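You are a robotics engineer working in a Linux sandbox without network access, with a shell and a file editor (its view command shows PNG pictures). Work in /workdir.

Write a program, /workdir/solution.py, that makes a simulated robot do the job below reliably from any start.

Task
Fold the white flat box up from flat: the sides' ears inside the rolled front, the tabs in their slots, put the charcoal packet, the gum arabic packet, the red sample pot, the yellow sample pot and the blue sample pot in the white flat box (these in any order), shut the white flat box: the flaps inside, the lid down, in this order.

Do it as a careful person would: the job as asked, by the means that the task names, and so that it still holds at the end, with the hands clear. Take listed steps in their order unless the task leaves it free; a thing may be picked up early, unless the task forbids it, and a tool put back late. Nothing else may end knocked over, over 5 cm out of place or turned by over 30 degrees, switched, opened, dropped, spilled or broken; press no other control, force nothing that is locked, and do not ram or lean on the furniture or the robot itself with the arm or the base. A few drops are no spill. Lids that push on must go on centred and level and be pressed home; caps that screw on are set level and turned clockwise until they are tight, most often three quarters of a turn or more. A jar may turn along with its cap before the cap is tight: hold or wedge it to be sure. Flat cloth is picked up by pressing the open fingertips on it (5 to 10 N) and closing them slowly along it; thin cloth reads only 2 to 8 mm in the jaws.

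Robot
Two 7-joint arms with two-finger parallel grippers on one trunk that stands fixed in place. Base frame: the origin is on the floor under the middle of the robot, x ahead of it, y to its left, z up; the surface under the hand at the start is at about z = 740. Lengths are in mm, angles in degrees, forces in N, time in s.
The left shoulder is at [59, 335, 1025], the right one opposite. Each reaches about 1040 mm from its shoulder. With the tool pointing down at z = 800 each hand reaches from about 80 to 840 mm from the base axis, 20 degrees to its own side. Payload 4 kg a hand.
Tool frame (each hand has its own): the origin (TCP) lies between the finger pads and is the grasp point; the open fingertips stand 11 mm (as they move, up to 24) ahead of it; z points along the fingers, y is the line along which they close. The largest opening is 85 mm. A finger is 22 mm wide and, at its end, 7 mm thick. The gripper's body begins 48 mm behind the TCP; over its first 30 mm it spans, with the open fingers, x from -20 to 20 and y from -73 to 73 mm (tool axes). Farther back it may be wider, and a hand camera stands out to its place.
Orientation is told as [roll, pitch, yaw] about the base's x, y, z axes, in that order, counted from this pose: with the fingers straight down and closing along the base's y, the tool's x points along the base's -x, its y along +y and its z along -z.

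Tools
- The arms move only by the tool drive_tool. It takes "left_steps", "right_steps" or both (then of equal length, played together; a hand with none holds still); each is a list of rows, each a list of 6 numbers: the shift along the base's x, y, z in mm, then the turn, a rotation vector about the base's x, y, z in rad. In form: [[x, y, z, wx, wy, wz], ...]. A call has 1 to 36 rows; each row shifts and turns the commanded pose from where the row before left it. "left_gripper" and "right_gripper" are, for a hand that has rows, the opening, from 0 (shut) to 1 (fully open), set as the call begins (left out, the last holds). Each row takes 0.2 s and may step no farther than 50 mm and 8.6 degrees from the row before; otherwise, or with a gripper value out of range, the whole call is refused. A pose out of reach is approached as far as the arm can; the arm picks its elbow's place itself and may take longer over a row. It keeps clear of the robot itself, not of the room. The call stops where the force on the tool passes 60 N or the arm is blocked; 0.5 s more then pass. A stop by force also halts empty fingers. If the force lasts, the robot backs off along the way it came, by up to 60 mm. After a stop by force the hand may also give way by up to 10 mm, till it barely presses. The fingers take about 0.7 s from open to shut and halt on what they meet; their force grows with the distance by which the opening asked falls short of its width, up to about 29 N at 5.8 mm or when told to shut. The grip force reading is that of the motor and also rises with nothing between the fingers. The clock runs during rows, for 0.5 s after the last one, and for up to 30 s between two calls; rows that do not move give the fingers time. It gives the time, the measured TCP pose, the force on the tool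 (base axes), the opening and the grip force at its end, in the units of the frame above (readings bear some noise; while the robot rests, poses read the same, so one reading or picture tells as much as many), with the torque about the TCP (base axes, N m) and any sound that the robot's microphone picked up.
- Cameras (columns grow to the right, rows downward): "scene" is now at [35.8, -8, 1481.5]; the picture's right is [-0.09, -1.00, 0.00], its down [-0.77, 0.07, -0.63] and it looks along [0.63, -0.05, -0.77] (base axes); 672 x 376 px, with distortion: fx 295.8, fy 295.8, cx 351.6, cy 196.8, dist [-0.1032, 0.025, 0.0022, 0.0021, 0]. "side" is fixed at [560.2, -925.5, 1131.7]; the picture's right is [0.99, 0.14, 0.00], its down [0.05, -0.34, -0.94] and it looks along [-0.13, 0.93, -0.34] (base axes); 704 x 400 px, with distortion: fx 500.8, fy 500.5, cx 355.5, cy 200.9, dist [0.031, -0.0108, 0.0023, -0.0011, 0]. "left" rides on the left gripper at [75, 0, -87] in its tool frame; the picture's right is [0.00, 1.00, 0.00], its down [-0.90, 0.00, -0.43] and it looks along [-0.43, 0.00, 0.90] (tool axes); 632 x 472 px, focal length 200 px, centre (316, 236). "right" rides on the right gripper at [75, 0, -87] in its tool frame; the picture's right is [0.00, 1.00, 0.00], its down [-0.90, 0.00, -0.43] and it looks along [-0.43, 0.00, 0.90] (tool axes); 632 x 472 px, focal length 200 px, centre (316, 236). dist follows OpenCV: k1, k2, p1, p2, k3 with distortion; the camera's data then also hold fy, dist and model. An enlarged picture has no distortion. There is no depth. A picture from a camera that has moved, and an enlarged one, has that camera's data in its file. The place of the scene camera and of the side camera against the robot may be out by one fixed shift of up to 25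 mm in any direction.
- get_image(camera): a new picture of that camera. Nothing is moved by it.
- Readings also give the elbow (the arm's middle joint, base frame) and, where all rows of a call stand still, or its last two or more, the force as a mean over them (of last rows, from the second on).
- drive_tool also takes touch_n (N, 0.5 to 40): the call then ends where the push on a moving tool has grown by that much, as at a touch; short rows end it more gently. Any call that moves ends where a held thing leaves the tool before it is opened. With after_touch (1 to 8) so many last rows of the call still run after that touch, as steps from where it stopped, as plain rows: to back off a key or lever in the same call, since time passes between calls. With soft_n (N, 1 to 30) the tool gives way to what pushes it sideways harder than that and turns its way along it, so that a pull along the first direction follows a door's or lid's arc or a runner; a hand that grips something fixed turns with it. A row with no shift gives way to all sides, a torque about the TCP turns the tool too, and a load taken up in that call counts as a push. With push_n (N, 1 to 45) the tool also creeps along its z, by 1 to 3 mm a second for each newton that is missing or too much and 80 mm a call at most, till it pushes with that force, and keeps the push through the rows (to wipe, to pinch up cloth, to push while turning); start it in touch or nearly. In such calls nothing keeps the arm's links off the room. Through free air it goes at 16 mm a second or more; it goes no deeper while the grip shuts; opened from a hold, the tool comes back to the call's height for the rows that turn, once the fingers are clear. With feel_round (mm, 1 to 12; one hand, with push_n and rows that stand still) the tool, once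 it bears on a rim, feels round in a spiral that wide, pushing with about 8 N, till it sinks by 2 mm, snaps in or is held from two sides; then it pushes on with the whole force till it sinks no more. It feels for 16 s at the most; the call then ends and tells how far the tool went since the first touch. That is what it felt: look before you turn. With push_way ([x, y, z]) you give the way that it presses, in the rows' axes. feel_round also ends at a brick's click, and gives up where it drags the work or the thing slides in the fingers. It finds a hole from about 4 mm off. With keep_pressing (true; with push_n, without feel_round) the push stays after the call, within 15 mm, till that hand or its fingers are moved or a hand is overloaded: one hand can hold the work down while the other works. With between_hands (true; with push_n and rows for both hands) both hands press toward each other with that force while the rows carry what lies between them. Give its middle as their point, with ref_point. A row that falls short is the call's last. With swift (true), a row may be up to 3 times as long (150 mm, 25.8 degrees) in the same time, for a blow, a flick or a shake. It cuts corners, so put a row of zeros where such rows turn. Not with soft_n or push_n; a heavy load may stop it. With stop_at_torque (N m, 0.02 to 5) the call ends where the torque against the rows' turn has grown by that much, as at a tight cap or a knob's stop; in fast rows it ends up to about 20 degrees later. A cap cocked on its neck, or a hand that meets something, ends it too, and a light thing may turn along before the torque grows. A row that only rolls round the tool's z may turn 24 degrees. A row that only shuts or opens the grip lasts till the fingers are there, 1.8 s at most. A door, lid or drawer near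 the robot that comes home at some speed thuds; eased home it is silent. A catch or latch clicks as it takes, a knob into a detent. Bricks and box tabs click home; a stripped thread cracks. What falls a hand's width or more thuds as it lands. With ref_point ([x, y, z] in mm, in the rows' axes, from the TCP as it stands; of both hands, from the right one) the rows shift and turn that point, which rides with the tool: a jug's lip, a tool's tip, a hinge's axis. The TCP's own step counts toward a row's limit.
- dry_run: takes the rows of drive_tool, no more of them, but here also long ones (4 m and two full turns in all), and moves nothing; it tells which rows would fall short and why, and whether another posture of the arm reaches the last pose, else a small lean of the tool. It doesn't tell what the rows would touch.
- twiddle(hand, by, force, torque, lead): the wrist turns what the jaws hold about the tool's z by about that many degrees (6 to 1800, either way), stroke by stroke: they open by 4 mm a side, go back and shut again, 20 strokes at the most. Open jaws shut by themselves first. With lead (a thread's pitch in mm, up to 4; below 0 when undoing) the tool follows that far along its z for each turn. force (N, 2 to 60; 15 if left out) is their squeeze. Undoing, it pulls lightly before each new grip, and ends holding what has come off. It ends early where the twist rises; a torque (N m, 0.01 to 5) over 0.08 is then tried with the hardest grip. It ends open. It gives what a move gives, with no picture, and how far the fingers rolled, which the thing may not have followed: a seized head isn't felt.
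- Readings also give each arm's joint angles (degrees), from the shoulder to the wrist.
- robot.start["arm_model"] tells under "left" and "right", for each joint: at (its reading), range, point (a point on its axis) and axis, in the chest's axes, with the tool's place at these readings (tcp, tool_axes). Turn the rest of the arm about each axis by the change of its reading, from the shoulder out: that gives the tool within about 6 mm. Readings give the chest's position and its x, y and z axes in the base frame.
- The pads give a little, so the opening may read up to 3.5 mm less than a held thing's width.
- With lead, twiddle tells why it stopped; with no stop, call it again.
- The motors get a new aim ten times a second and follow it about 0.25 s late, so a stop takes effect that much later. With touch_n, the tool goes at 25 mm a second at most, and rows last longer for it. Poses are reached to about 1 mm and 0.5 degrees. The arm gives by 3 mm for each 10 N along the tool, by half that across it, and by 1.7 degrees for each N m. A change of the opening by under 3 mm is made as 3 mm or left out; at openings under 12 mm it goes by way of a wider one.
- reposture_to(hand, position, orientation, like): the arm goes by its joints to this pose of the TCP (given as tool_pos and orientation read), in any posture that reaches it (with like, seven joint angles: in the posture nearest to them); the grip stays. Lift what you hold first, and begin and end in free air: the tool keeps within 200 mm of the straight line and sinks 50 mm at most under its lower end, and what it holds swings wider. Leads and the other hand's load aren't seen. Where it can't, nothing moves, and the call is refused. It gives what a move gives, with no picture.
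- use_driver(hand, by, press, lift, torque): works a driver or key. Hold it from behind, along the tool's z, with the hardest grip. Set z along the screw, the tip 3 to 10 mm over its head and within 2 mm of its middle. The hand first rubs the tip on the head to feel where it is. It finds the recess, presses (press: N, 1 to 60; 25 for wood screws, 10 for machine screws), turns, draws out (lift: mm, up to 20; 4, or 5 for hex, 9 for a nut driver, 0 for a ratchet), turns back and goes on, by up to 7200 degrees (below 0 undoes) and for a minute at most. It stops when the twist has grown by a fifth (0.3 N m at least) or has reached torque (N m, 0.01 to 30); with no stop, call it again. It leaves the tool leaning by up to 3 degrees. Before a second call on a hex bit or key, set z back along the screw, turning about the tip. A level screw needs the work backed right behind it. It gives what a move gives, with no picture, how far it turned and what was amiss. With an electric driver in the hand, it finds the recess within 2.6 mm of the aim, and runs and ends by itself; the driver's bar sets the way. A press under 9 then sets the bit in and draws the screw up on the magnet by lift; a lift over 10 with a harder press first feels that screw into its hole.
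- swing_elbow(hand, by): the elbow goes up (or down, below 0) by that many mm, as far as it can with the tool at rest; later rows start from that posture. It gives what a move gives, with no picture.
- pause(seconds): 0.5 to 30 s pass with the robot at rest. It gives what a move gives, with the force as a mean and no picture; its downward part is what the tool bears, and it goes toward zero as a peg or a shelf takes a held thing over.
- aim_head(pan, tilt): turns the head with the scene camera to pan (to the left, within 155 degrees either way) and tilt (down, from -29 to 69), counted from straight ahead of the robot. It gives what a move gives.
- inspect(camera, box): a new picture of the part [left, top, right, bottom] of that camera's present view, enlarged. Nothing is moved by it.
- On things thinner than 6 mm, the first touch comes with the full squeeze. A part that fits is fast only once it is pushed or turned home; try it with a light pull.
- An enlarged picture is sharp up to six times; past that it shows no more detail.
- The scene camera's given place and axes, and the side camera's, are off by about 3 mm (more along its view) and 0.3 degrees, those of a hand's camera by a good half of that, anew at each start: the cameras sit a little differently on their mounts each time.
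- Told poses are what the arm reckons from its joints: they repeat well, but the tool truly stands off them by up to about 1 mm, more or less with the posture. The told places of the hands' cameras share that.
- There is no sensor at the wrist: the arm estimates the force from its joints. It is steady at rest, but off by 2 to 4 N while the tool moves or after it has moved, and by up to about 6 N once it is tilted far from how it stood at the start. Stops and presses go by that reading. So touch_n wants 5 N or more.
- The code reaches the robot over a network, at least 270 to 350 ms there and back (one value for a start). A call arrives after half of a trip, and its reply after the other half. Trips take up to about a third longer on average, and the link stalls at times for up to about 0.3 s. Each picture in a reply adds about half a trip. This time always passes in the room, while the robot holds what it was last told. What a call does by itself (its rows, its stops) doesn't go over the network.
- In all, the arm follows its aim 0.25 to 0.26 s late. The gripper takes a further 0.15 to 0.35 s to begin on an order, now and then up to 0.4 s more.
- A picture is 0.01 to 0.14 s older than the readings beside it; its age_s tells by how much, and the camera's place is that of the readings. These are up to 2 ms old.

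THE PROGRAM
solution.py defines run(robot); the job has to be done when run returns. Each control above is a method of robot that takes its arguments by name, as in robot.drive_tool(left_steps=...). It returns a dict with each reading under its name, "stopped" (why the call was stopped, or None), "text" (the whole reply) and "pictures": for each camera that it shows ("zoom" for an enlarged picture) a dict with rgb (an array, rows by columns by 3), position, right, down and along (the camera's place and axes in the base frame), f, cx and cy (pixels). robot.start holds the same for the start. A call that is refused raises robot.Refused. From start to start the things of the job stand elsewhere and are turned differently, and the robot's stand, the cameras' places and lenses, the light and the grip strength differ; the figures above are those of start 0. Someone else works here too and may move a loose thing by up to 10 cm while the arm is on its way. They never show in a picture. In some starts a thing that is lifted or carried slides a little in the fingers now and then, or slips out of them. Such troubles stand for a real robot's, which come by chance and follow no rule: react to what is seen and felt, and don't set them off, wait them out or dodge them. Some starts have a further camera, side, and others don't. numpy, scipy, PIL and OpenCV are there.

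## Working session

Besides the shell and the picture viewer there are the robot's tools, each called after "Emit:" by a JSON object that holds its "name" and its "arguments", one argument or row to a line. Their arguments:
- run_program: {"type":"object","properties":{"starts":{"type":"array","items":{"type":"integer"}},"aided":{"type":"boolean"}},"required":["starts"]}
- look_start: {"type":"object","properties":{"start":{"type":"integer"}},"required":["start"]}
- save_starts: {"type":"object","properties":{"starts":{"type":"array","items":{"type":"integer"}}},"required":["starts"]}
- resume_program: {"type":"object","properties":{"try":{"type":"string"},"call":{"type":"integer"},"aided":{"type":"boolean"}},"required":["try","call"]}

Start 0 reads:
clock: 0.0
left_tool_pos: [516.5, 169.3, 982.9]
left_orientation: [0.0, 0.0, 0.0]
left_contact_force: [0.0, 0.0, 0.0]
left_moment: [0.0, 0.0, 0.0]
left_grip_width: 85.2
left_finger_force: 0.2
left_joint angles: [-7.7, 33.9, -45.7, 82.4, 24.6, 73.9, 140.1]
left_elbow: [288.0, 368.1, 1376.7]
right_tool_pos: [489.5, -235.8, 983.2]
right_orientation: [0.0, 0.0, 0.0]
right_contact_force: [0.0, 0.0, 0.0]
right_moment: [0.0, 0.0, 0.0]
right_grip_width: 85.2
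right_finger_force: 0.1
right_joint angles: [-23.7, 31.9, -57.0, 91.0, 27.7, 72.3, 142.1]
right_elbow: [256.2, -425.1, 1385.0]
chest position: [-0.0, 0.0, 1024.8]
chest axes: [[1.0, 0.0, 0.0], [0.0, 1.0, 0.0], [0.0, 0.0, 1.0]]
head pan, tilt: [-4.9, 50.8]
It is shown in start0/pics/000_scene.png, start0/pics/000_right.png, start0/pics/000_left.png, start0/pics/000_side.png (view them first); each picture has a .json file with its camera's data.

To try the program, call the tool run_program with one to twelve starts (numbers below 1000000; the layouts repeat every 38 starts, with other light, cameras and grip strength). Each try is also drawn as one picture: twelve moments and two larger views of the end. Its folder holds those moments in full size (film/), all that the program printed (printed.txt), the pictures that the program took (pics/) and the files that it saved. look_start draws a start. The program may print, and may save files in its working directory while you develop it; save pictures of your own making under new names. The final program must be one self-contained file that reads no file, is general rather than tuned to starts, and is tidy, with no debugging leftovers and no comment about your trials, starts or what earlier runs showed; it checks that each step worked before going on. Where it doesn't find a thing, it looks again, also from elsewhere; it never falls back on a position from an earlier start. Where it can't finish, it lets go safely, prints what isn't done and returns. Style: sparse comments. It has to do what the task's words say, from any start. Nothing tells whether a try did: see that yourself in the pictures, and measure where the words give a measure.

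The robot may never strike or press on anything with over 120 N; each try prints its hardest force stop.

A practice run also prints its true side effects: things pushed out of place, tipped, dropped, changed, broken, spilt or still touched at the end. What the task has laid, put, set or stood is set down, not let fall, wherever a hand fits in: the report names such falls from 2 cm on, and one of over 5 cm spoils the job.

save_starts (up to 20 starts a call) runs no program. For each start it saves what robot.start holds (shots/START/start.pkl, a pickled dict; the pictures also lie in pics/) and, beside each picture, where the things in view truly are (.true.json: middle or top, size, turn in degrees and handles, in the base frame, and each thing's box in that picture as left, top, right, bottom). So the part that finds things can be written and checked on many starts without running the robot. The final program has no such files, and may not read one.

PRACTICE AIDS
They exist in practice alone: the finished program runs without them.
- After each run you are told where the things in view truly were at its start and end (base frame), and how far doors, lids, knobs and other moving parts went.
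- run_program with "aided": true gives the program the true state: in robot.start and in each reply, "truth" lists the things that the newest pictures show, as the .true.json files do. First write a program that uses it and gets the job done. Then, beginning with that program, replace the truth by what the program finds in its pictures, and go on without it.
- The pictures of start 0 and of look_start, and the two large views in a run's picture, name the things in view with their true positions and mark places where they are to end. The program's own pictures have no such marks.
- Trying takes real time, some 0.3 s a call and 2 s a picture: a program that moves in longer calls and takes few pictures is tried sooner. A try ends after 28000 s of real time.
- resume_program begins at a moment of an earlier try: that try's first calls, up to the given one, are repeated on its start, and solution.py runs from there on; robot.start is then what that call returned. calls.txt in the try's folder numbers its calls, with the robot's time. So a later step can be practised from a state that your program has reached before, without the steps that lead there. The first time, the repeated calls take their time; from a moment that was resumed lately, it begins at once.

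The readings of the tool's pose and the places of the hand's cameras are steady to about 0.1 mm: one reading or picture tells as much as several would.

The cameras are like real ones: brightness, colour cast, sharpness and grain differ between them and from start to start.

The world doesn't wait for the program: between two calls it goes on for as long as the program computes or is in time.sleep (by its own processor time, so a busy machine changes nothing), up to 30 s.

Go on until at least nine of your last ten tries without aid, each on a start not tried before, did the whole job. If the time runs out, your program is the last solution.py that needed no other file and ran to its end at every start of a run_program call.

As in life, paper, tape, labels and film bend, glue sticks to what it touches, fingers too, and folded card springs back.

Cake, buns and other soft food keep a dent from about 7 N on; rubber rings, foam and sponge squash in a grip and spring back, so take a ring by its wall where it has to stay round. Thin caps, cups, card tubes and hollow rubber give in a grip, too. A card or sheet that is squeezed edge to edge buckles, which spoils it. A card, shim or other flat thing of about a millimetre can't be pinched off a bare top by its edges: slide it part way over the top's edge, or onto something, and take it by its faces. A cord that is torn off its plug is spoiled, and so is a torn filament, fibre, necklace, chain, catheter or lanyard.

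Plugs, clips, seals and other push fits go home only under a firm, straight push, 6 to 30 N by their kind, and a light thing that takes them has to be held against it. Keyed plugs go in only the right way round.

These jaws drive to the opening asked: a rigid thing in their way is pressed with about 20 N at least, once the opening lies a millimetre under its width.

```bash
cd /workdir; ls -laR . | head -50; for f in start0/pics/*.json; do echo $f; cat $f; echo; done; nproc; free -g; python3 -V
```

```text
.:
total 16
drwxr-xr-x  4 agent agent 4096 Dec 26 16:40 .
drwxr-xr-x 22 root  root  4096 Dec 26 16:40 ..
drwxr-xr-x  2 agent agent 4096 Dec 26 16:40 pics
drwxr-xr-x  3 agent agent 4096 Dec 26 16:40 start0

./pics:
total 8
drwxr-xr-x 2 agent agent 4096 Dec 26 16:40 .
drwxr-xr-x 4 agent agent 4096 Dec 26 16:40 ..

./start0:
total 12
drwxr-xr-x 3 agent agent 4096 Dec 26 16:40 .
drwxr-xr-x 4 agent agent 4096 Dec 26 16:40 ..
drwxr-xr-x 2 agent agent 4096 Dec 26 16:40 pics

./start0/pics:
total 1612
drwxr-xr-x 2 agent agent   4096 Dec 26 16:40 .
drwxr-xr-x 3 agent agent   4096 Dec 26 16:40 ..
-rw-r--r-- 1 agent agent    190 Jan  1  1970 000_left.json
-rw-r--r-- 1 agent agent 374453 Jan  1  1970 000_left.png
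-rw-r--r-- 1 agent agent    192 Jan  1  1970 000_right.json
-rw-r--r-- 1 agent agent 445341 Jan  1  1970 000_right.png
-rw-r--r-- 1 agent agent    272 Jan  1  1970 000_scene.json
-rw-r--r-- 1 agent agent 423453 Jan  1  1970 000_scene.png
-rw-r--r-- 1 agent agent    272 Jan  1  1970 000_side.json
-rw-r--r-- 1 agent agent 372951 Jan  1  1970 000_side.png
start0/pics/000_left.json
{"position": [442.0, 169.7, 1069.6], "right": [-0.0003, 1.0, 0.0005], "down": [0.9014, 0.0, 0.4329], "along": [0.4329, 0.0006, -0.9014], "f": 200.5, "cx": 316.0, "cy": 236.0, "age_s": 0.104}
start0/pics/000_right.json
{"position": [414.1, -236.0, 1070.3], "right": [0.0002, 1.0, 0.0004], "down": [0.9014, -0.0004, 0.433], "along": [0.433, 0.0004, -0.9014], "f": 200.5, "cx": 316.0, "cy": 236.0, "age_s": 0.135}
start0/pics/000_scene.json
{"position": [35.8, -8.0, 1481.5], "right": [-0.0862, -0.9963, 0.0], "down": [-0.7717, 0.0668, -0.6324], "along": [0.6301, -0.0545, -0.7746], "f": 295.8, "cx": 351.6, "cy": 196.8, "fy": 295.8, "dist": [-0.1032, 0.025, 0.0022, 0.0021, 0], "model": "radial", "age_s": 0.113}
start0/pics/000_side.json
{"position": [560.2, -925.5, 1131.7], "right": [0.9905, 0.1375, 0.0], "down": [0.0472, -0.34, -0.9393], "along": [-0.1292, 0.9303, -0.3432], "f": 500.8, "cx": 355.5, "cy": 200.9, "fy": 500.5, "dist": [0.031, -0.0108, 0.0023, -0.0011, 0], "model": "radial", "age_s": 0.105}
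2
               total        used        free      shared  buff/cache   available
Mem:               3           0           3           0           0           3
Swap:              0           0           0
Python 3.13.15
```

View /workdir/start0/pics/000_scene.png

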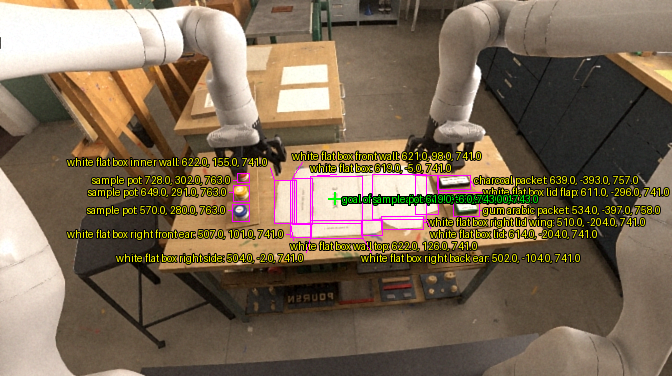

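View /workdir/start0/pics/000_right.png

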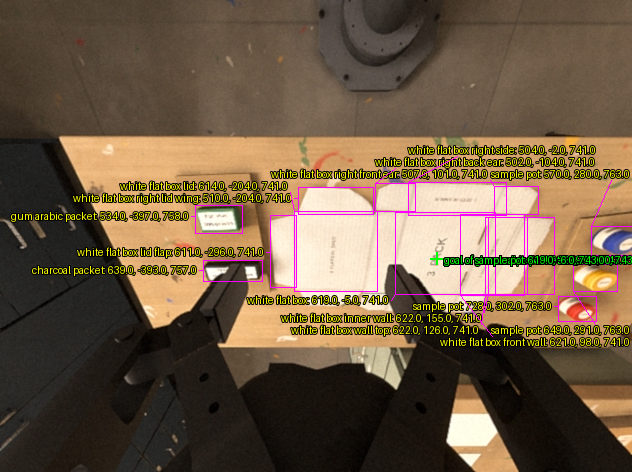

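View /workdir/start0/pics/000_left.png

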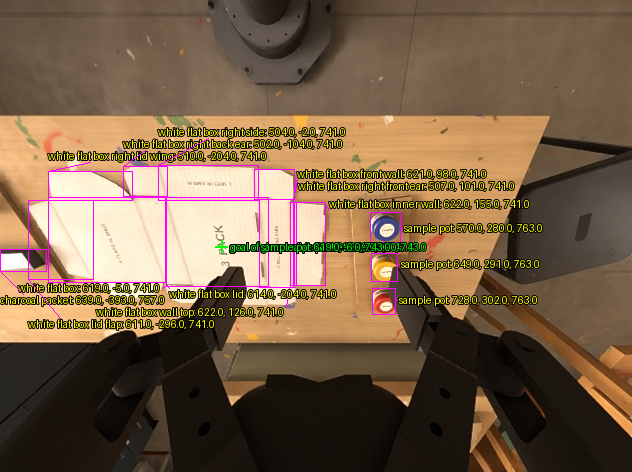

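View /workdir/start0/pics/000_side.png

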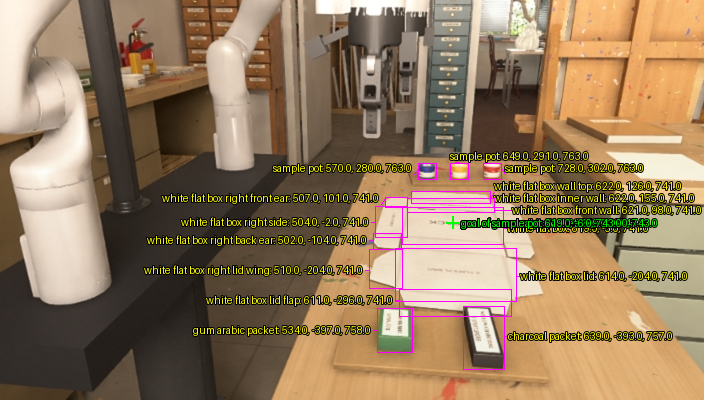

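Emit:
{"name": "save_starts", "arguments": {
  "starts": [0,1,2,3,4,5,6,7,8,9,10,11,12,13,14,15,16,17,18,19]
}}

```text
shots/0: start.pkl, pics/000_scene.true.json, pics/000_right.true.json, pics/000_left.true.json, pics/000_side.true.json
shots/1: start.pkl, pics/000_scene.true.json, pics/000_right.true.json, pics/000_left.true.json, pics/000_side.true.json
shots/2: start.pkl, pics/000_scene.true.json, pics/000_right.true.json, pics/000_left.true.json, pics/000_side.true.json
shots/3: start.pkl, pics/000_scene.true.json, pics/000_right.true.json, pics/000_left.true.json, pics/000_side.true.json
shots/4: start.pkl, pics/000_scene.true.json, pics/000_right.true.json, pics/000_left.true.json, pics/000_side.true.json
shots/5: start.pkl, pics/000_scene.true.json, pics/000_right.true.json, pics/000_left.true.json, pics/000_side.true.json
shots/6: start.pkl, pics/000_scene.true.json, pics/000_right.true.json, pics/000_left.true.json, pics/000_side.true.json
shots/7: start.pkl, pics/000_scene.true.json, pics/000_right.true.json, pics/000_left.true.json, pics/000_side.true.json
shots/8: start.pkl, pics/000_scene.true.json, pics/000_right.true.json, pics/000_left.true.json, pics/000_side.true.json
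shots/9: start.pkl, pics/000_scene.true.json, pics/000_right.true.json, pics/000_left.true.json, pics/000_side.true.json
shots/10: start.pkl, pics/000_scene.true.json, pics/000_right.true.json, pics/000_left.true.json, pics/000_side.true.json
shots/11: start.pkl, pics/000_scene.true.json, pics/000_right.true.json, pics/000_left.true.json, pics/000_side.true.json
shots/12: start.pkl, pics/000_scene.true.json, pics/000_right.true.json, pics/000_left.true.json, pics/000_side.true.json
shots/13: start.pkl, pics/000_scene.true.json, pics/000_right.true.json, pics/000_left.true.json, pics/000_side.true.json
shots/14: start.pkl, pics/000_scene.true.json, pics/000_right.true.json, pics/000_left.true.json, pics/000_side.true.json
shots/15: start.pkl, pics/000_scene.true.json, pics/000_right.true.json, pics/000_left.true.json, pics/000_side.true.json
shots/16: start.pkl, pics/000_scene.true.json, pics/000_right.true.json, pics/000_left.true.json, pics/000_side.true.json
shots/17: start.pkl, pics/000_scene.true.json, pics/000_right.true.json, pics/000_left.true.json, pics/000_side.true.json
shots/18: start.pkl, pics/000_scene.true.json, pics/000_right.true.json, pics/000_left.true.json, pics/000_side.true.json
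shots/19: start.pkl, pics/000_scene.true.json, pics/000_right.true.json, pics/000_left.true.json, pics/000_side.true.json
```

Emit:
{"name": "save_starts", "arguments": {
  "starts": [20,21,22,23,24,25,26,27,28,29,30,31,32,33,34,35,36,37]
}}

```text
shots/20: start.pkl, pics/000_scene.true.json, pics/000_right.true.json, pics/000_left.true.json, pics/000_side.true.json
shots/21: start.pkl, pics/000_scene.true.json, pics/000_right.true.json, pics/000_left.true.json, pics/000_side.true.json
shots/22: start.pkl, pics/000_scene.true.json, pics/000_right.true.json, pics/000_left.true.json, pics/000_side.true.json
shots/23: start.pkl, pics/000_scene.true.json, pics/000_right.true.json, pics/000_left.true.json, pics/000_side.true.json
shots/24: start.pkl, pics/000_scene.true.json, pics/000_right.true.json, pics/000_left.true.json, pics/000_side.true.json
shots/25: start.pkl, pics/000_scene.true.json, pics/000_right.true.json, pics/000_left.true.json, pics/000_side.true.json
shots/26: start.pkl, pics/000_scene.true.json, pics/000_right.true.json, pics/000_left.true.json, pics/000_side.true.json
shots/27: start.pkl, pics/000_scene.true.json, pics/000_right.true.json, pics/000_left.true.json, pics/000_side.true.json
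shots/28: start.pkl, pics/000_scene.true.json, pics/000_right.true.json, pics/000_left.true.json, pics/000_side.true.json
shots/29: start.pkl, pics/000_scene.true.json, pics/000_right.true.json, pics/000_left.true.json, pics/000_side.true.json
shots/30: start.pkl, pics/000_scene.true.json, pics/000_right.true.json, pics/000_left.true.json, pics/000_side.true.json
shots/31: start.pkl, pics/000_scene.true.json, pics/000_right.true.json, pics/000_left.true.json, pics/000_side.true.json
shots/32: start.pkl, pics/000_scene.true.json, pics/000_right.true.json, pics/000_left.true.json, pics/000_side.true.json
shots/33: start.pkl, pics/000_scene.true.json, pics/000_right.true.json, pics/000_left.true.json, pics/000_side.true.json
shots/34: start.pkl, pics/000_scene.true.json, pics/000_right.true.json, pics/000_left.true.json, pics/000_side.true.json
shots/35: start.pkl, pics/000_scene.true.json, pics/000_right.true.json, pics/000_left.true.json, pics/000_side.true.json
shots/36: start.pkl, pics/000_scene.true.json, pics/000_right.true.json, pics/000_left.true.json, pics/000_side.true.json
shots/37: start.pkl, pics/000_scene.true.json, pics/000_right.true.json, pics/000_left.true.json, pics/000_side.true.json
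```

```bash
cd /workdir; ls shots/0 shots/0/pics; cat shots/0/pics/000_scene.true.json; echo; python3 -c "
import pickle
d=pickle.load(open('shots/0/start.pkl','rb'))
for k,v in d.items():
    if k=='pictures':
        for c,p in v.items(): print(c,{kk:(vv if kk!='rgb' else vv.shape) for kk,vv in p.items()})
    else: print(k,v)
"
```

```text
shots/0:
pics
start.pkl

shots/0/pics:
000_left.json
000_left.png
000_left.true.json
000_right.json
000_right.png
000_right.true.json
000_scene.json
000_scene.png
000_scene.true.json
000_side.json
000_side.png
000_side.true.json
{"time_s": 0.0, "things": [{"name": "white flat box", "centre": [619.0, -5.0, 741.0], "size": [178.0, 153.0, 3.0], "yaw": 179.0, "tilt": 0, "foot_top_z": [740.0, 743.0], "box": [310, 176, 362, 223]}, {"name": "charcoal packet", "centre": [639.0, -393.0, 757.0], "size": [100.0, 34.0, 18.0], "yaw": -88.0, "tilt": 0, "foot_top_z": [748.0, 766.0], "box": [437, 175, 470, 189]}, {"name": "white flat box inside", "top": [619.0, -6.0, 743.0], "size": [151.0, 116.0], "yaw": 179.0}, {"name": "gum arabic packet", "centre": [534.0, -397.0, 758.0], "size": [62.0, 40.0, 20.0], "yaw": -88.0, "tilt": 0, "foot_top_z": [748.0, 768.0], "box": [453, 200, 479, 216]}, {"name": "sample pot", "centre": [728.0, 302.0, 763.0], "size": [41.0, 41.0, 31.0], "yaw": -82.0, "tilt": 0, "foot_top_z": [748.0, 779.0], "box": [237, 173, 249, 182]}, {"name": "sample pot", "centre": [649.0, 291.0, 763.0], "size": [41.0, 41.0, 31.0], "yaw": -82.0, "tilt": 0, "foot_top_z": [748.0, 779.0], "box": [233, 185, 249, 201]}, {"name": "sample pot", "centre": [570.0, 280.0, 763.0], "size": [41.0, 41.0, 31.0], "yaw": -82.0, "tilt": 0, "foot_top_z": [748.0, 779.0], "box": [232, 204, 249, 221]}, {"name": "white flat box right lid wing", "centre": [510.0, -204.0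, 741.0], "handles": [[494.0, -216.0, 741.0]], "moves": "turns", "axis": [0.02, 1.0, 0.0], "pivot": [529.0, -202.0, 741.0], "now": 0.0, "shut_open": [90.0, 0.0], "box": [381, 216, 423, 229]}, {"name": "white flat box right front ear", "centre": [507.0, 101.0, 741.0], "handles": [[511.0, 123.0, 741.0]], "moves": "turns", "axis": [1.0, -0.02, 0.0], "pivot": [505.0, 71.0, 741.0], "now": -0.0, "shut_open": [90.0, 0.0], "box": [290, 223, 311, 237]}, {"name": "white flat box inner wall", "centre": [622.0, 155.0, 741.0], "handles": [[623.0, 172.0, 741.0]], "moves": "turns", "axis": [1.0, -0.02, 0.0], "pivot": [622.0, 130.0, 741.0], "now": -0.0, "shut_open": [90.0, 0.0], "box": [274, 180, 294, 223]}, {"name": "white flat box wall top", "centre": [622.0, 126.0, 741.0], "moves": "turns", "axis": [1.0, -0.02, 0.0], "pivot": [622.0, 123.0, 741.0], "now": -0.0, "shut_open": [90.0, 0.0], "box": [290, 180, 296, 223]}, {"name": "white flat box front wall", "centre": [621.0, 98.0, 741.0], "moves": "turns", "axis": [1.0, -0.02, 0.0], "pivot": [620.0, 72.0, 741.0], "now": -0.0, "shut_open": [90.0, 0.0], "box": [292, 178, 312, 224]}, {"name": "white flat box lid", "centre": [614.0, -204.0, 741.0], "moves": "turns", "axis": [-1.0, 0.02, 0.0], "pivot": [615.0, -132.0, 741.0], "now": 0.0, "shut_open": [90.0, 0.0], "box": [372, 174, 426, 219]}, {"name": "white flat box right back ear", "centre": [502.0, -104.0, 741.0], "handles": [[505.0, -126.0, 741.0]], "moves": "turns", "axis": [-1.0, 0.02, 0.0], "pivot": [502.0, -75.0, 741.0], "now": 0.0, "shut_open": [90.0, 0.0], "box": [361, 220, 382, 235]}, {"name": "white flat box lid flap", "centre": [611.0, -296.0, 741.0], "handles": [[611.0, -310.0, 741.0]], "moves": "turns", "axis": [-1.0, 0.02, 0.0], "pivot": [612.0, -275.0, 741.0], "now": 0.0, "shut_open":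 [90.0, 0.0], "box": [415, 175, 438, 214]}, {"name": "white flat box right side", "centre": [504.0, -2.0, 741.0], "moves": "turns", "axis": [0.02, 1.0, 0.0], "pivot": [530.0, -2.0, 741.0], "now": 0.0, "shut_open": [90.0, 0.0], "box": [310, 220, 362, 238]}]}
stopped None
text clock: 0.0
left_tool_pos: [516.5, 169.3, 982.9]
left_orientation: [0.0, 0.0, 0.0]
left_contact_force: [0.0, 0.0, 0.0]
left_moment: [0.0, 0.0, 0.0]
left_grip_width: 85.2
left_finger_force: 0.2
left_joint angles: [-7.7, 33.9, -45.7, 82.4, 24.6, 73.9, 140.1]
left_elbow: [288.0, 368.1, 1376.7]
right_tool_pos: [489.5, -235.8, 983.2]
right_orientation: [0.0, 0.0, 0.0]
right_contact_force: [0.0, 0.0, 0.0]
right_moment: [0.0, 0.0, 0.0]
right_grip_width: 85.2
right_finger_force: 0.1
right_joint angles: [-23.7, 31.9, -57.0, 91.0, 27.7, 72.3, 142.1]
right_elbow: [256.2, -425.1, 1385.0]
chest position: [-0.0, 0.0, 1024.8]
chest axes: [[1.0, 0.0, 0.0], [0.0, 1.0, 0.0], [0.0, 0.0, 1.0]]
head pan, tilt: [-4.9, 50.8]
clock 0.0
left_tool_pos [516.5, 169.3, 982.9]
left_orientation [0.0, 0.0, 0.0]
left_contact_force [0.0, 0.0, 0.0]
left_moment [0.0, 0.0, 0.0]
left_grip_width 85.2
left_finger_force 0.2
left_joint angles [-7.7, 33.9, -45.7, 82.4, 24.6, 73.9, 140.1]
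left_elbow [288.0, 368.1, 1376.7]
right_tool_pos [489.5, -235.8, 983.2]
right_orientation [0.0, 0.0, 0.0]
right_contact_force [0.0, 0.0, 0.0]
right_moment [0.0, 0.0, 0.0]
right_grip_width 85.2
right_finger_force 0.1
right_joint angles [-23.7, 31.9, -57.0, 91.0, 27.7, 72.3, 142.1]
right_elbow [256.2, -425.1, 1385.0]
chest position [-0.0, 0.0, 1024.8]
chest axes [[1.0, 0.0, 0.0], [0.0, 1.0, 0.0], [0.0, 0.0, 1.0]]
head pan, tilt [-4.9, 50.8]
scene {'position': array([  35.8,   -8. , 1481.5]), 'right': array([-0.0862, -0.9963,  0.    ]), 'down': array([-0.7717,  0.0668, -0.6324]), 'along': array([ 0.6301, -0.0545, -0.7746]), 'f': 295.8, 'cx': 351.6, 'cy': 196.8, 'fy': 295.8, 'dist': array([-0.1032,  0.025 ,  0.0022,  0.0021,  0.    ]), 'model': 'radial', 'age_s': 0.113, 'rgb': (376, 672, 3)}
right {'position': array([ 414.1, -236. , 1070.3]), 'right': array([2.e-04, 1.e+00, 4.e-04]), 'down': array([ 9.014e-01, -4.000e-04,  4.330e-01]), 'along': array([ 4.330e-01,  4.000e-04, -9.014e-01]), 'f': 200.5, 'cx': 316.0, 'cy': 236.0, 'age_s': 0.135, 'rgb': (472, 632, 3)}
left {'position': array([ 442. ,  169.7, 1069.6]), 'right': array([-3.e-04,  1.e+00,  5.e-04]), 'down': array([0.9014, 0.    , 0.4329]), 'along': array([ 4.329e-01,  6.000e-04, -9.014e-01]), 'f': 200.5, 'cx': 316.0, 'cy': 236.0, 'age_s': 0.104, 'rgb': (472, 632, 3)}
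side {'position': array([ 560.2, -925.5, 1131.7]), 'right': array([0.9905, 0.1375, 0.    ]), 'down': array([ 0.0472, -0.34  , -0.9393]), 'along': array([-0.1292,  0.9303, -0.3432]), 'f': 500.8, 'cx': 355.5, 'cy': 200.9, 'fy': 500.5, 'dist': array([ 0.031 , -0.0108,  0.0023, -0.0011,  0.    ]), 'model': 'radial', 'age_s': 0.105, 'rgb': (400, 704, 3)}
arm_model {'left': {'at': [-7.71, 33.89, -45.74, 82.41, 24.57, 73.93, 140.08], 'range': [[-175.0, 175.0], [-126.0, 126.0], [-175.0, 175.0], [2.0, 145.0], [-175.0, 175.0], [-117.0, 117.0], [-175.0, 175.0]], 'point': [[60.0, 330.0, -128.4], [59.3, 335.3, 0.0], [174.7, 357.4, 174.6], [287.7, 368.2, 351.8], [438.3, 234.8, 296.8], [516.3, 169.4, 267.6], [516.3, 169.2, 100.1]], 'axis': [[0.0, 0.0, -1.0], [-0.1342, 0.9909, 0.0], [0.5525, 0.0748, 0.8301], [0.4954, 0.7714, -0.3993], [0.7374, -0.6165, -0.2761], [0.6415, 0.7671, 0.0004], [0.0008, -0.0002, -1.0]], 'slides': [False, False, False, False, False, False, False], 'tcp': [516.4, 169.2, -41.9], 'tool_axes': [[-1.0, -0.0002, -0.0008], [-0.0002, 1.0, -0.0002], [0.0008, -0.0002, -1.0]]}, 'right': {'at': [-23.7, 31.85, -56.96, 91.04, 27.7, 72.32, 142.08], 'range': [[-175.0, 175.0], [-126.0, 126.0], [-175.0, 175.0], [2.0, 145.0], [-175.0, 175.0], [-117.0, 117.0], [-175.0, 175.0]], 'point': [[60.0, -330.0, -128.4], [57.8, -334.9, 0.0], [156.9, -385.4, 178.7], [255.8, -425.0, 360.2], [409.9, -298.0, 299.9], [489.4, -235.9, 267.8], [489.5, -235.8, 100.3]], 'axis': [[0.0, 0.0, 1.0], [0.402, 0.9157, 0.0], [-0.4832, 0.2121, -0.8494], [-0.4328, 0.7855, 0.4424], [-0.7522, -0.5851, 0.3031], [-0.6142, 0.7892, -0.0006], [-0.0008, 0.0002, 1.0]], 'slides': [False, False, False, False, False, False, False], 'tcp': [489.6, -235.8, -41.7], 'tool_axes': [[-1.0, 0.0005, -0.0008], [0.0005, 1.0, -0.0002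], [0.0008, -0.0002, -1.0]]}}
```

```bash
cd /workdir; python3 -c "
import json,glob
for s in range(38):
    T={}
    pots=[]
    for c in ['scene','left','right','side']:
        try: d=json.load(open(f'shots/{s}/pics/000_{c}.true.json'))
        except: continue
        for t in d['things']:
            if t['name']=='sample pot':
                if tuple(t['centre']) not in [tuple(p['centre']) for p in pots]: pots.append(t)
            else: T[t['name']]=t
    b=T['white flat box']; i=T['white flat box inside']
    print(s,b['centre'],b['size'],b['yaw'],i['size'],'|',[(T[k]['centre'],T[k]['size'],T[k]['yaw']) for k in T if 'packet' in k],[(p['centre'],p['size'][0],p['size'][2]) for p in pots], [k for k in T if 'box' not in k and 'packet' not in k])
"
python3 - <<'E'
from PIL import Image
W,H=336,188
for n,rng in enumerate([range(0,20),range(20,38)]):
    im=Image.new('RGB',(W*5,H*4))
    for k,s in enumerate(rng):
        im.paste(Image.open(f'/workdir/shots/{s}/pics/000_scene.png').crop((168,110,504,298)),((k%5)*W,(k//5)*H))
    im.save(f'/workdir/m{n}.png')
E
```

```text
0 [619.0, -5.0, 741.0] [178.0, 153.0, 3.0] 179.0 [151.0, 116.0] | [([639.0, -393.0, 757.0], [100.0, 34.0, 18.0], -88.0), ([534.0, -397.0, 758.0], [62.0, 40.0, 20.0], -88.0)] [([728.0, 302.0, 763.0], 41.0, 31.0), ([649.0, 291.0, 763.0], 41.0, 31.0), ([570.0, 280.0, 763.0], 41.0, 31.0)] []
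1 [621.0, 90.0, 741.0] [178.0, 153.0, 3.0] 168.0 [151.0, 116.0] | [([663.0, -300.0, 757.0], [100.0, 34.0, 18.0], -82.0), ([559.0, -313.0, 758.0], [62.0, 40.0, 20.0], -82.0)] [([707.0, 441.0, 763.0], 41.0, 31.0), ([631.0, 417.0, 763.0], 41.0, 31.0), ([554.0, 392.0, 763.0], 41.0, 31.0)] ['jar board', 'goods board']
2 [531.0, -18.0, 741.0] [178.0, 153.0, 3.0] 177.0 [151.0, 116.0] | [([529.0, -405.0, 757.0], [100.0, 34.0, 18.0], -85.0), ([424.0, -414.0, 758.0], [62.0, 40.0, 20.0], -85.0)] [([581.0, 272.0, 763.0], 41.0, 31.0), ([509.0, 308.0, 763.0], 41.0, 31.0), ([438.0, 344.0, 763.0], 41.0, 31.0)] ['jar board']
3 [593.0, 87.0, 741.0] [178.0, 153.0, 3.0] -154.0 [151.0, 116.0] | [([620.0, -310.0, 757.0], [100.0, 34.0, 18.0], -89.0), ([515.0, -312.0, 758.0], [62.0, 40.0, 20.0], -89.0)] [([667.0, 434.0, 763.0], 41.0, 31.0), ([589.0, 414.0, 763.0], 41.0, 31.0), ([511.0, 395.0, 763.0], 41.0, 31.0)] ['goods board']
4 [617.0, 33.0, 741.0] [178.0, 153.0, 3.0] 178.0 [151.0, 116.0] | [([618.0, -368.0, 757.0], [100.0, 34.0, 18.0], -53.0), ([534.0, -431.0, 758.0], [62.0, 40.0, 20.0], -53.0)] [([696.0, 368.0, 763.0], 41.0, 31.0), ([616.0, 361.0, 763.0], 41.0, 31.0), ([537.0, 355.0, 763.0], 41.0, 31.0)] ['jar board']
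5 [583.0, -3.0, 741.0] [178.0, 153.0, 3.0] 175.0 [151.0, 116.0] | [([609.0, -417.0, 757.0], [100.0, 34.0, 18.0], -99.0), ([505.0, -401.0, 758.0], [62.0, 40.0, 20.0], -99.0)] [([684.0, 295.0, 763.0], 41.0, 31.0), ([604.0, 289.0, 763.0], 41.0, 31.0), ([524.0, 282.0, 763.0], 41.0, 31.0)] []
6 [597.0, -2.0, 741.0] [178.0, 153.0, 3.0] -176.0 [151.0, 116.0] | [([685.0, -416.0, 757.0], [100.0, 34.0, 18.0], -50.0), ([605.0, -483.0, 758.0], [62.0, 40.0, 20.0], -50.0)] [([700.0, 292.0, 763.0], 41.0, 31.0), ([621.0, 302.0, 763.0], 41.0, 31.0), ([541.0, 312.0, 763.0], 41.0, 31.0)] ['jar board']
7 [601.0, 23.0, 741.0] [178.0, 153.0, 3.0] -174.0 [151.0, 116.0] | [([726.0, -381.0, 757.0], [100.0, 34.0, 18.0], -69.0), ([628.0, -419.0, 758.0], [62.0, 40.0, 20.0], -69.0)] [([725.0, 392.0, 763.0], 41.0, 31.0), ([646.0, 383.0, 763.0], 41.0, 31.0), ([566.0, 374.0, 763.0], 41.0, 31.0)] []
8 [644.0, 93.0, 741.0] [178.0, 153.0, 3.0] -171.0 [151.0, 116.0] | [([670.0, -319.0, 757.0], [100.0, 34.0, 18.0], -97.0), ([566.0, -306.0, 758.0], [62.0, 40.0, 20.0], -97.0)] [([763.0, 410.0, 763.0], 41.0, 31.0), ([684.0, 404.0, 763.0], 41.0, 31.0), ([604.0, 399.0, 763.0], 41.0, 31.0)] ['goods board']
9 [634.0, 139.0, 741.0] [178.0, 153.0, 3.0] 174.0 [151.0, 116.0] | [([628.0, -253.0, 757.0], [100.0, 34.0, 18.0], -99.0), ([524.0, -236.0, 758.0], [62.0, 40.0, 20.0], -99.0)] [([678.0, 434.0, 763.0], 41.0, 31.0), ([598.0, 440.0, 763.0], 41.0, 31.0), ([519.0, 446.0, 763.0], 41.0, 31.0)] ['jar board']
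10 [491.0, -9.0, 741.0] [178.0, 153.0, 3.0] 155.0 [151.0, 116.0] | [([544.0, -397.0, 757.0], [100.0, 34.0, 18.0], -78.0), ([441.0, -419.0, 758.0], [62.0, 40.0, 20.0], -78.0)] [([588.0, 377.0, 763.0], 41.0, 31.0), ([521.0, 333.0, 763.0], 41.0, 31.0), ([454.0, 289.0, 763.0], 41.0, 31.0)] ['jar board']
11 [543.0, 93.0, 741.0] [178.0, 153.0, 3.0] 175.0 [151.0, 116.0] | [([618.0, -288.0, 757.0], [100.0, 34.0, 18.0], -84.0), ([513.0, -299.0, 758.0], [62.0, 40.0, 20.0], -84.0)] [([660.0, 383.0, 763.0], 41.0, 31.0), ([580.0, 382.0, 763.0], 41.0, 31.0), ([500.0, 381.0, 763.0], 41.0, 31.0)] []
12 [547.0, -9.0, 741.0] [178.0, 153.0, 3.0] 175.0 [151.0, 116.0] | [([574.0, -411.0, 757.0], [100.0, 34.0, 18.0], -86.0), ([470.0, -419.0, 758.0], [62.0, 40.0, 20.0], -86.0)] [([612.0, 267.0, 763.0], 41.0, 31.0), ([535.0, 288.0, 763.0], 41.0, 31.0), ([458.0, 310.0, 763.0], 41.0, 31.0)] ['jar board']
13 [623.0, -9.0, 741.0] [178.0, 153.0, 3.0] 179.0 [151.0, 116.0] | [([705.0, -512.0, 757.0], [100.0, 34.0, 18.0], -141.0), ([639.0, -431.0, 758.0], [62.0, 40.0, 20.0], -141.0)] [([634.0, 275.0, 763.0], 41.0, 31.0), ([593.0, 344.0, 763.0], 41.0, 31.0), ([553.0, 413.0, 763.0], 41.0, 31.0)] ['jar board']
14 [636.0, 26.0, 741.0] [178.0, 153.0, 3.0] 166.0 [151.0, 116.0] | [([663.0, -372.0, 757.0], [100.0, 34.0, 18.0], -45.0), ([589.0, -446.0, 758.0], [62.0, 40.0, 20.0], -45.0)] [([628.0, 461.0, 763.0], 41.0, 31.0), ([593.0, 390.0, 763.0], 41.0, 31.0), ([557.0, 318.0, 763.0], 41.0, 31.0)] ['jar board']
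15 [550.0, -16.0, 741.0] [178.0, 153.0, 3.0] -179.0 [151.0, 116.0] | [([603.0, -403.0, 757.0], [100.0, 34.0, 18.0], -92.0), ([498.0, -399.0, 758.0], [62.0, 40.0, 20.0], -92.0)] [([634.0, 295.0, 763.0], 41.0, 31.0), ([554.0, 295.0, 763.0], 41.0, 31.0), ([474.0, 294.0, 763.0], 41.0, 31.0)] ['jar board']
16 [644.0, 84.0, 741.0] [178.0, 153.0, 3.0] 180.0 [151.0, 116.0] | [([675.0, -295.0, 757.0], [100.0, 34.0, 18.0], -89.0), ([570.0, -297.0, 758.0], [62.0, 40.0, 20.0], -89.0)] [([751.0, 459.0, 763.0], 41.0, 31.0), ([690.0, 407.0, 763.0], 41.0, 31.0), ([629.0, 354.0, 763.0], 41.0, 31.0)] []
17 [595.0, 141.0, 741.0] [178.0, 153.0, 3.0] -172.0 [151.0, 116.0] | [([644.0, -244.0, 757.0], [100.0, 34.0, 18.0], -90.0), ([539.0, -244.0, 758.0], [62.0, 40.0, 20.0], -90.0)] [([731.0, 457.0, 763.0], 41.0, 31.0), ([653.0, 439.0, 763.0], 41.0, 31.0), ([575.0, 421.0, 763.0], 41.0, 31.0)] ['goods board']
18 [546.0, 148.0, 741.0] [178.0, 153.0, 3.0] 164.0 [151.0, 116.0] | [([665.0, -288.0, 757.0], [100.0, 34.0, 18.0], -74.0), ([564.0, -318.0, 758.0], [62.0, 40.0, 20.0], -74.0)] [([644.0, 562.0, 763.0], 41.0, 31.0), ([604.0, 493.0, 763.0], 41.0, 31.0), ([564.0, 424.0, 763.0], 41.0, 31.0)] ['jar board']
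19 [646.0, 153.0, 741.0] [178.0, 153.0, 3.0] 154.0 [151.0, 116.0] | [([693.0, -307.0, 757.0], [100.0, 34.0, 18.0], -88.0), ([588.0, -311.0, 758.0], [62.0, 40.0, 20.0], -88.0)] [([743.0, 431.0, 763.0], 41.0, 31.0), ([663.0, 432.0, 763.0], 41.0, 31.0), ([583.0, 432.0, 763.0], 41.0, 31.0)] []
20 [600.0, 70.0, 741.0] [178.0, 153.0, 3.0] -153.0 [151.0, 116.0] | [([582.0, -302.0, 757.0], [100.0, 34.0, 18.0], -81.0), ([479.0, -320.0, 758.0], [62.0, 40.0, 20.0], -81.0)] [([636.0, 384.0, 763.0], 41.0, 31.0), ([557.0, 391.0, 763.0], 41.0, 31.0), ([477.0, 398.0, 763.0], 41.0, 31.0)] ['jar board']
21 [522.0, 98.0, 741.0] [178.0, 153.0, 3.0] -179.0 [151.0, 116.0] | [([519.0, -320.0, 757.0], [100.0, 34.0, 18.0], -46.0), ([443.0, -392.0, 758.0], [62.0, 40.0, 20.0], -46.0)] [([621.0, 390.0, 763.0], 41.0, 31.0), ([541.0, 393.0, 763.0], 41.0, 31.0), ([461.0, 397.0, 763.0], 41.0, 31.0)] ['jar board']
22 [533.0, 33.0, 741.0] [178.0, 153.0, 3.0] 150.0 [151.0, 116.0] | [([561.0, -457.0, 757.0], [100.0, 34.0, 18.0], -143.0), ([498.0, -373.0, 758.0], [62.0, 40.0, 20.0], -143.0)] [([609.0, 355.0, 763.0], 41.0, 31.0), ([529.0, 344.0, 763.0], 41.0, 31.0), ([450.0, 333.0, 763.0], 41.0, 31.0)] ['jar board']
23 [610.0, 30.0, 741.0] [178.0, 153.0, 3.0] -159.0 [151.0, 116.0] | [([626.0, -380.0, 757.0], [100.0, 34.0, 18.0], -51.0), ([544.0, -445.0, 758.0], [62.0, 40.0, 20.0], -51.0)] [([616.0, 331.0, 763.0], 41.0, 31.0), ([568.0, 395.0, 763.0], 41.0, 31.0), ([521.0, 459.0, 763.0], 41.0, 31.0)] ['jar board']
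24 [591.0, 29.0, 741.0] [178.0, 153.0, 3.0] -174.0 [151.0, 116.0] | [([629.0, -349.0, 757.0], [100.0, 34.0, 18.0], -82.0), ([525.0, -363.0, 758.0], [62.0, 40.0, 20.0], -82.0)] [([693.0, 343.0, 763.0], 41.0, 31.0), ([613.0, 346.0, 763.0], 41.0, 31.0), ([533.0, 349.0, 763.0], 41.0, 31.0)] ['jar board', 'goods board']
25 [558.0, -58.0, 741.0] [178.0, 153.0, 3.0] 154.0 [151.0, 116.0] | [([608.0, -454.0, 757.0], [100.0, 34.0, 18.0], -82.0), ([504.0, -469.0, 758.0], [62.0, 40.0, 20.0], -82.0)] [([622.0, 235.0, 763.0], 41.0, 31.0), ([563.0, 289.0, 763.0], 41.0, 31.0), ([504.0, 343.0, 763.0], 41.0, 31.0)] ['jar board']
26 [659.0, 89.0, 741.0] [178.0, 153.0, 3.0] -169.0 [151.0, 116.0] | [([689.0, -302.0, 757.0], [100.0, 34.0, 18.0], -96.0), ([584.0, -292.0, 758.0], [62.0, 40.0, 20.0], -96.0)] [([747.0, 416.0, 763.0], 41.0, 31.0), ([667.0, 413.0, 763.0], 41.0, 31.0), ([587.0, 410.0, 763.0], 41.0, 31.0)] ['goods board']
27 [650.0, 121.0, 741.0] [178.0, 153.0, 3.0] -176.0 [151.0, 116.0] | [([730.0, -342.0, 757.0], [100.0, 34.0, 18.0], -107.0), ([630.0, -311.0, 758.0], [62.0, 40.0, 20.0], -107.0)] [([682.0, 438.0, 763.0], 41.0, 31.0), ([602.0, 438.0, 763.0], 41.0, 31.0), ([522.0, 438.0, 763.0], 41.0, 31.0)] ['goods board', 'jar board']
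28 [657.0, 121.0, 741.0] [178.0, 153.0, 3.0] 167.0 [151.0, 116.0] | [([671.0, -266.0, 757.0], [100.0, 34.0, 18.0], -93.0), ([567.0, -261.0, 758.0], [62.0, 40.0, 20.0], -93.0)] [([758.0, 478.0, 763.0], 41.0, 31.0), ([678.0, 467.0, 763.0], 41.0, 31.0), ([599.0, 456.0, 763.0], 41.0, 31.0)] ['jar board']
29 [602.0, -37.0, 741.0] [178.0, 153.0, 3.0] -151.0 [151.0, 116.0] | [([623.0, -420.0, 757.0], [100.0, 34.0, 18.0], -102.0), ([520.0, -397.0, 758.0], [62.0, 40.0, 20.0], -102.0)] [([718.0, 297.0, 763.0], 41.0, 31.0), ([639.0, 286.0, 763.0], 41.0, 31.0), ([560.0, 275.0, 763.0], 41.0, 31.0)] ['jar board']
30 [666.0, 120.0, 741.0] [178.0, 153.0, 3.0] 176.0 [151.0, 116.0] | [([677.0, -263.0, 757.0], [100.0, 34.0, 18.0], -94.0), ([572.0, -255.0, 758.0], [62.0, 40.0, 20.0], -94.0)] [([710.0, 490.0, 763.0], 41.0, 31.0), ([634.0, 465.0, 763.0], 41.0, 31.0), ([558.0, 439.0, 763.0], 41.0, 31.0)] ['jar board']
31 [594.0, 141.0, 741.0] [178.0, 153.0, 3.0] -162.0 [151.0, 116.0] | [([667.0, -247.0, 757.0], [100.0, 34.0, 18.0], -87.0), ([562.0, -253.0, 758.0], [62.0, 40.0, 20.0], -87.0)] [([690.0, 490.0, 763.0], 41.0, 31.0), ([610.0, 493.0, 763.0], 41.0, 31.0), ([530.0, 496.0, 763.0], 41.0, 31.0)] ['goods board']
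32 [626.0, -20.0, 741.0] [178.0, 153.0, 3.0] -161.0 [151.0, 116.0] | [([697.0, -454.0, 757.0], [100.0, 34.0, 18.0], -68.0), ([599.0, -492.0, 758.0], [62.0, 40.0, 20.0], -68.0)] [([678.0, 336.0, 763.0], 41.0, 31.0), ([601.0, 312.0, 763.0], 41.0, 31.0), ([525.0, 289.0, 763.0], 41.0, 31.0)] ['jar board']
33 [613.0, -9.0, 741.0] [178.0, 153.0, 3.0] 172.0 [151.0, 116.0] | [([625.0, -499.0, 757.0], [100.0, 34.0, 18.0], -126.0), ([540.0, -437.0, 758.0], [62.0, 40.0, 20.0], -126.0)] [([713.0, 313.0, 763.0], 41.0, 31.0), ([633.0, 309.0, 763.0], 41.0, 31.0), ([553.0, 305.0, 763.0], 41.0, 31.0)] ['jar board']
34 [634.0, 31.0, 741.0] [178.0, 153.0, 3.0] 155.0 [151.0, 116.0] | [([621.0, -356.0, 757.0], [100.0, 34.0, 18.0], -99.0), ([517.0, -339.0, 758.0], [62.0, 40.0, 20.0], -99.0)] [([728.0, 364.0, 763.0], 41.0, 31.0), ([648.0, 360.0, 763.0], 41.0, 31.0), ([568.0, 355.0, 763.0], 41.0, 31.0)] ['goods board', 'jar board']
35 [619.0, -34.0, 741.0] [178.0, 153.0, 3.0] -147.0 [151.0, 116.0] | [([688.0, -440.0, 757.0], [100.0, 34.0, 18.0], -57.0), ([600.0, -497.0, 758.0], [62.0, 40.0, 20.0], -57.0)] [([673.0, 391.0, 763.0], 41.0, 31.0), ([614.0, 336.0, 763.0], 41.0, 31.0), ([555.0, 282.0, 763.0], 41.0, 31.0)] []
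36 [551.0, 45.0, 741.0] [178.0, 153.0, 3.0] 176.0 [151.0, 116.0] | [([614.0, -364.0, 757.0], [100.0, 34.0, 18.0], -25.0), ([569.0, -459.0, 758.0], [62.0, 40.0, 20.0], -25.0)] [([644.0, 337.0, 763.0], 41.0, 31.0), ([565.0, 340.0, 763.0], 41.0, 31.0), ([485.0, 344.0, 763.0], 41.0, 31.0)] ['jar board']
37 [499.0, 102.0, 741.0] [178.0, 153.0, 3.0] 175.0 [151.0, 116.0] | [([570.0, -307.0, 757.0], [100.0, 34.0, 18.0], -88.0), ([465.0, -311.0, 758.0], [62.0, 40.0, 20.0], -88.0)] [([594.0, 404.0, 763.0], 41.0, 31.0), ([514.0, 409.0, 763.0], 41.0, 31.0), ([434.0, 414.0, 763.0], 41.0, 31.0)] ['jar board']
```

View /workdir/m0.png

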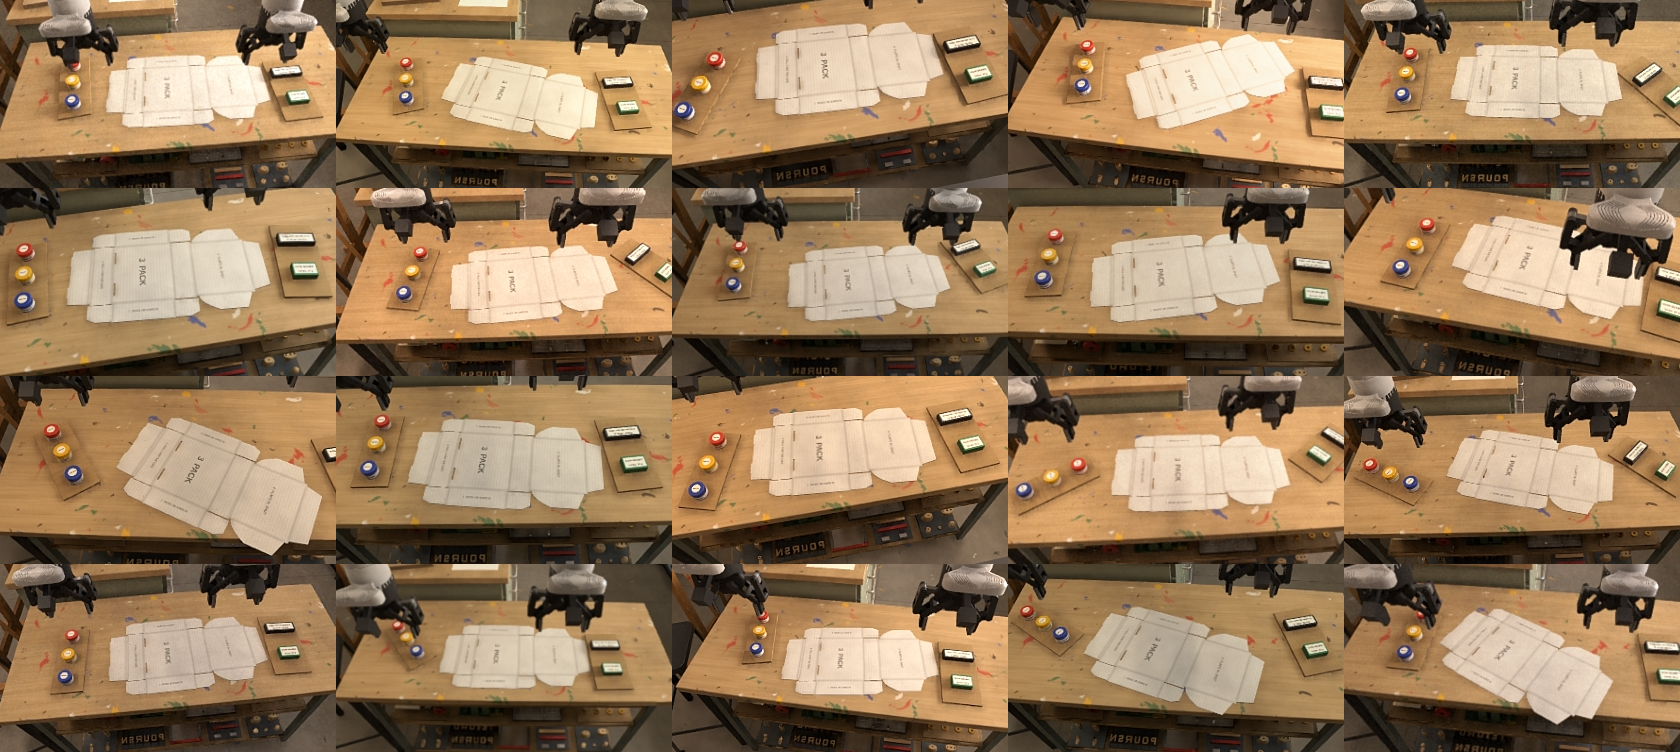

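View /workdir/m1.png

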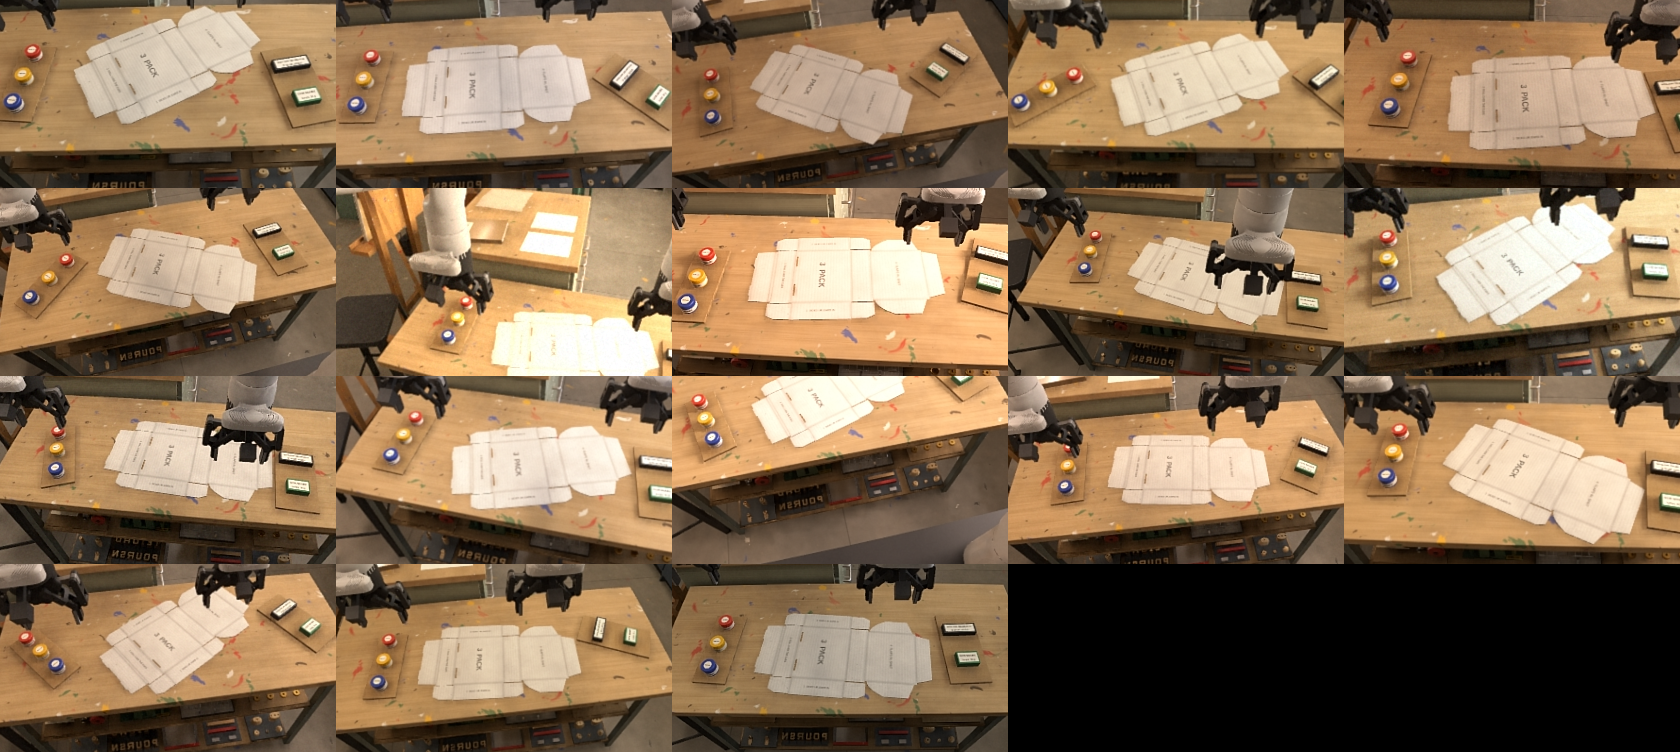

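```bash
cd /workdir; cat > solution.py <<'E'
import numpy as np, json
def run(robot):
    r=robot.inspect(camera="scene", box=[260,150,450,256])
    print(r.keys()); print(r['text'])
    print(json.dumps(r.get('truth')))
    r=robot.inspect(camera="side", box=[340,170,570,330])
    r=robot.drive_tool(right_steps=[[0,-30,0,0,0,0]]*4,left_steps=[[20,-35,0,0,0,0]]*4)
    print(r.keys()); print(r['text'])
    print(json.dumps(r.get('truth')))
    r=robot.drive_tool(left_steps=[[0,0,0,0,0.11,0]]*4)
    print(r['text'])
    r=robot.get_image(camera='left')
    print(json.dumps(r.get('truth')))
    r=robot.inspect(camera="left", box=[100,100,400,325])
    r=robot.inspect(camera="left", box=[300,100,500,250])
    r=robot.drive_tool(left_steps=[[0,0,0,0,0,0]]*4,left_gripper=0)
    r=robot.get_image(camera='left')
    r=robot.inspect(camera="side", box=[340,0,570,160])
    print(r['text'])
E
```

```text
(no output)
```

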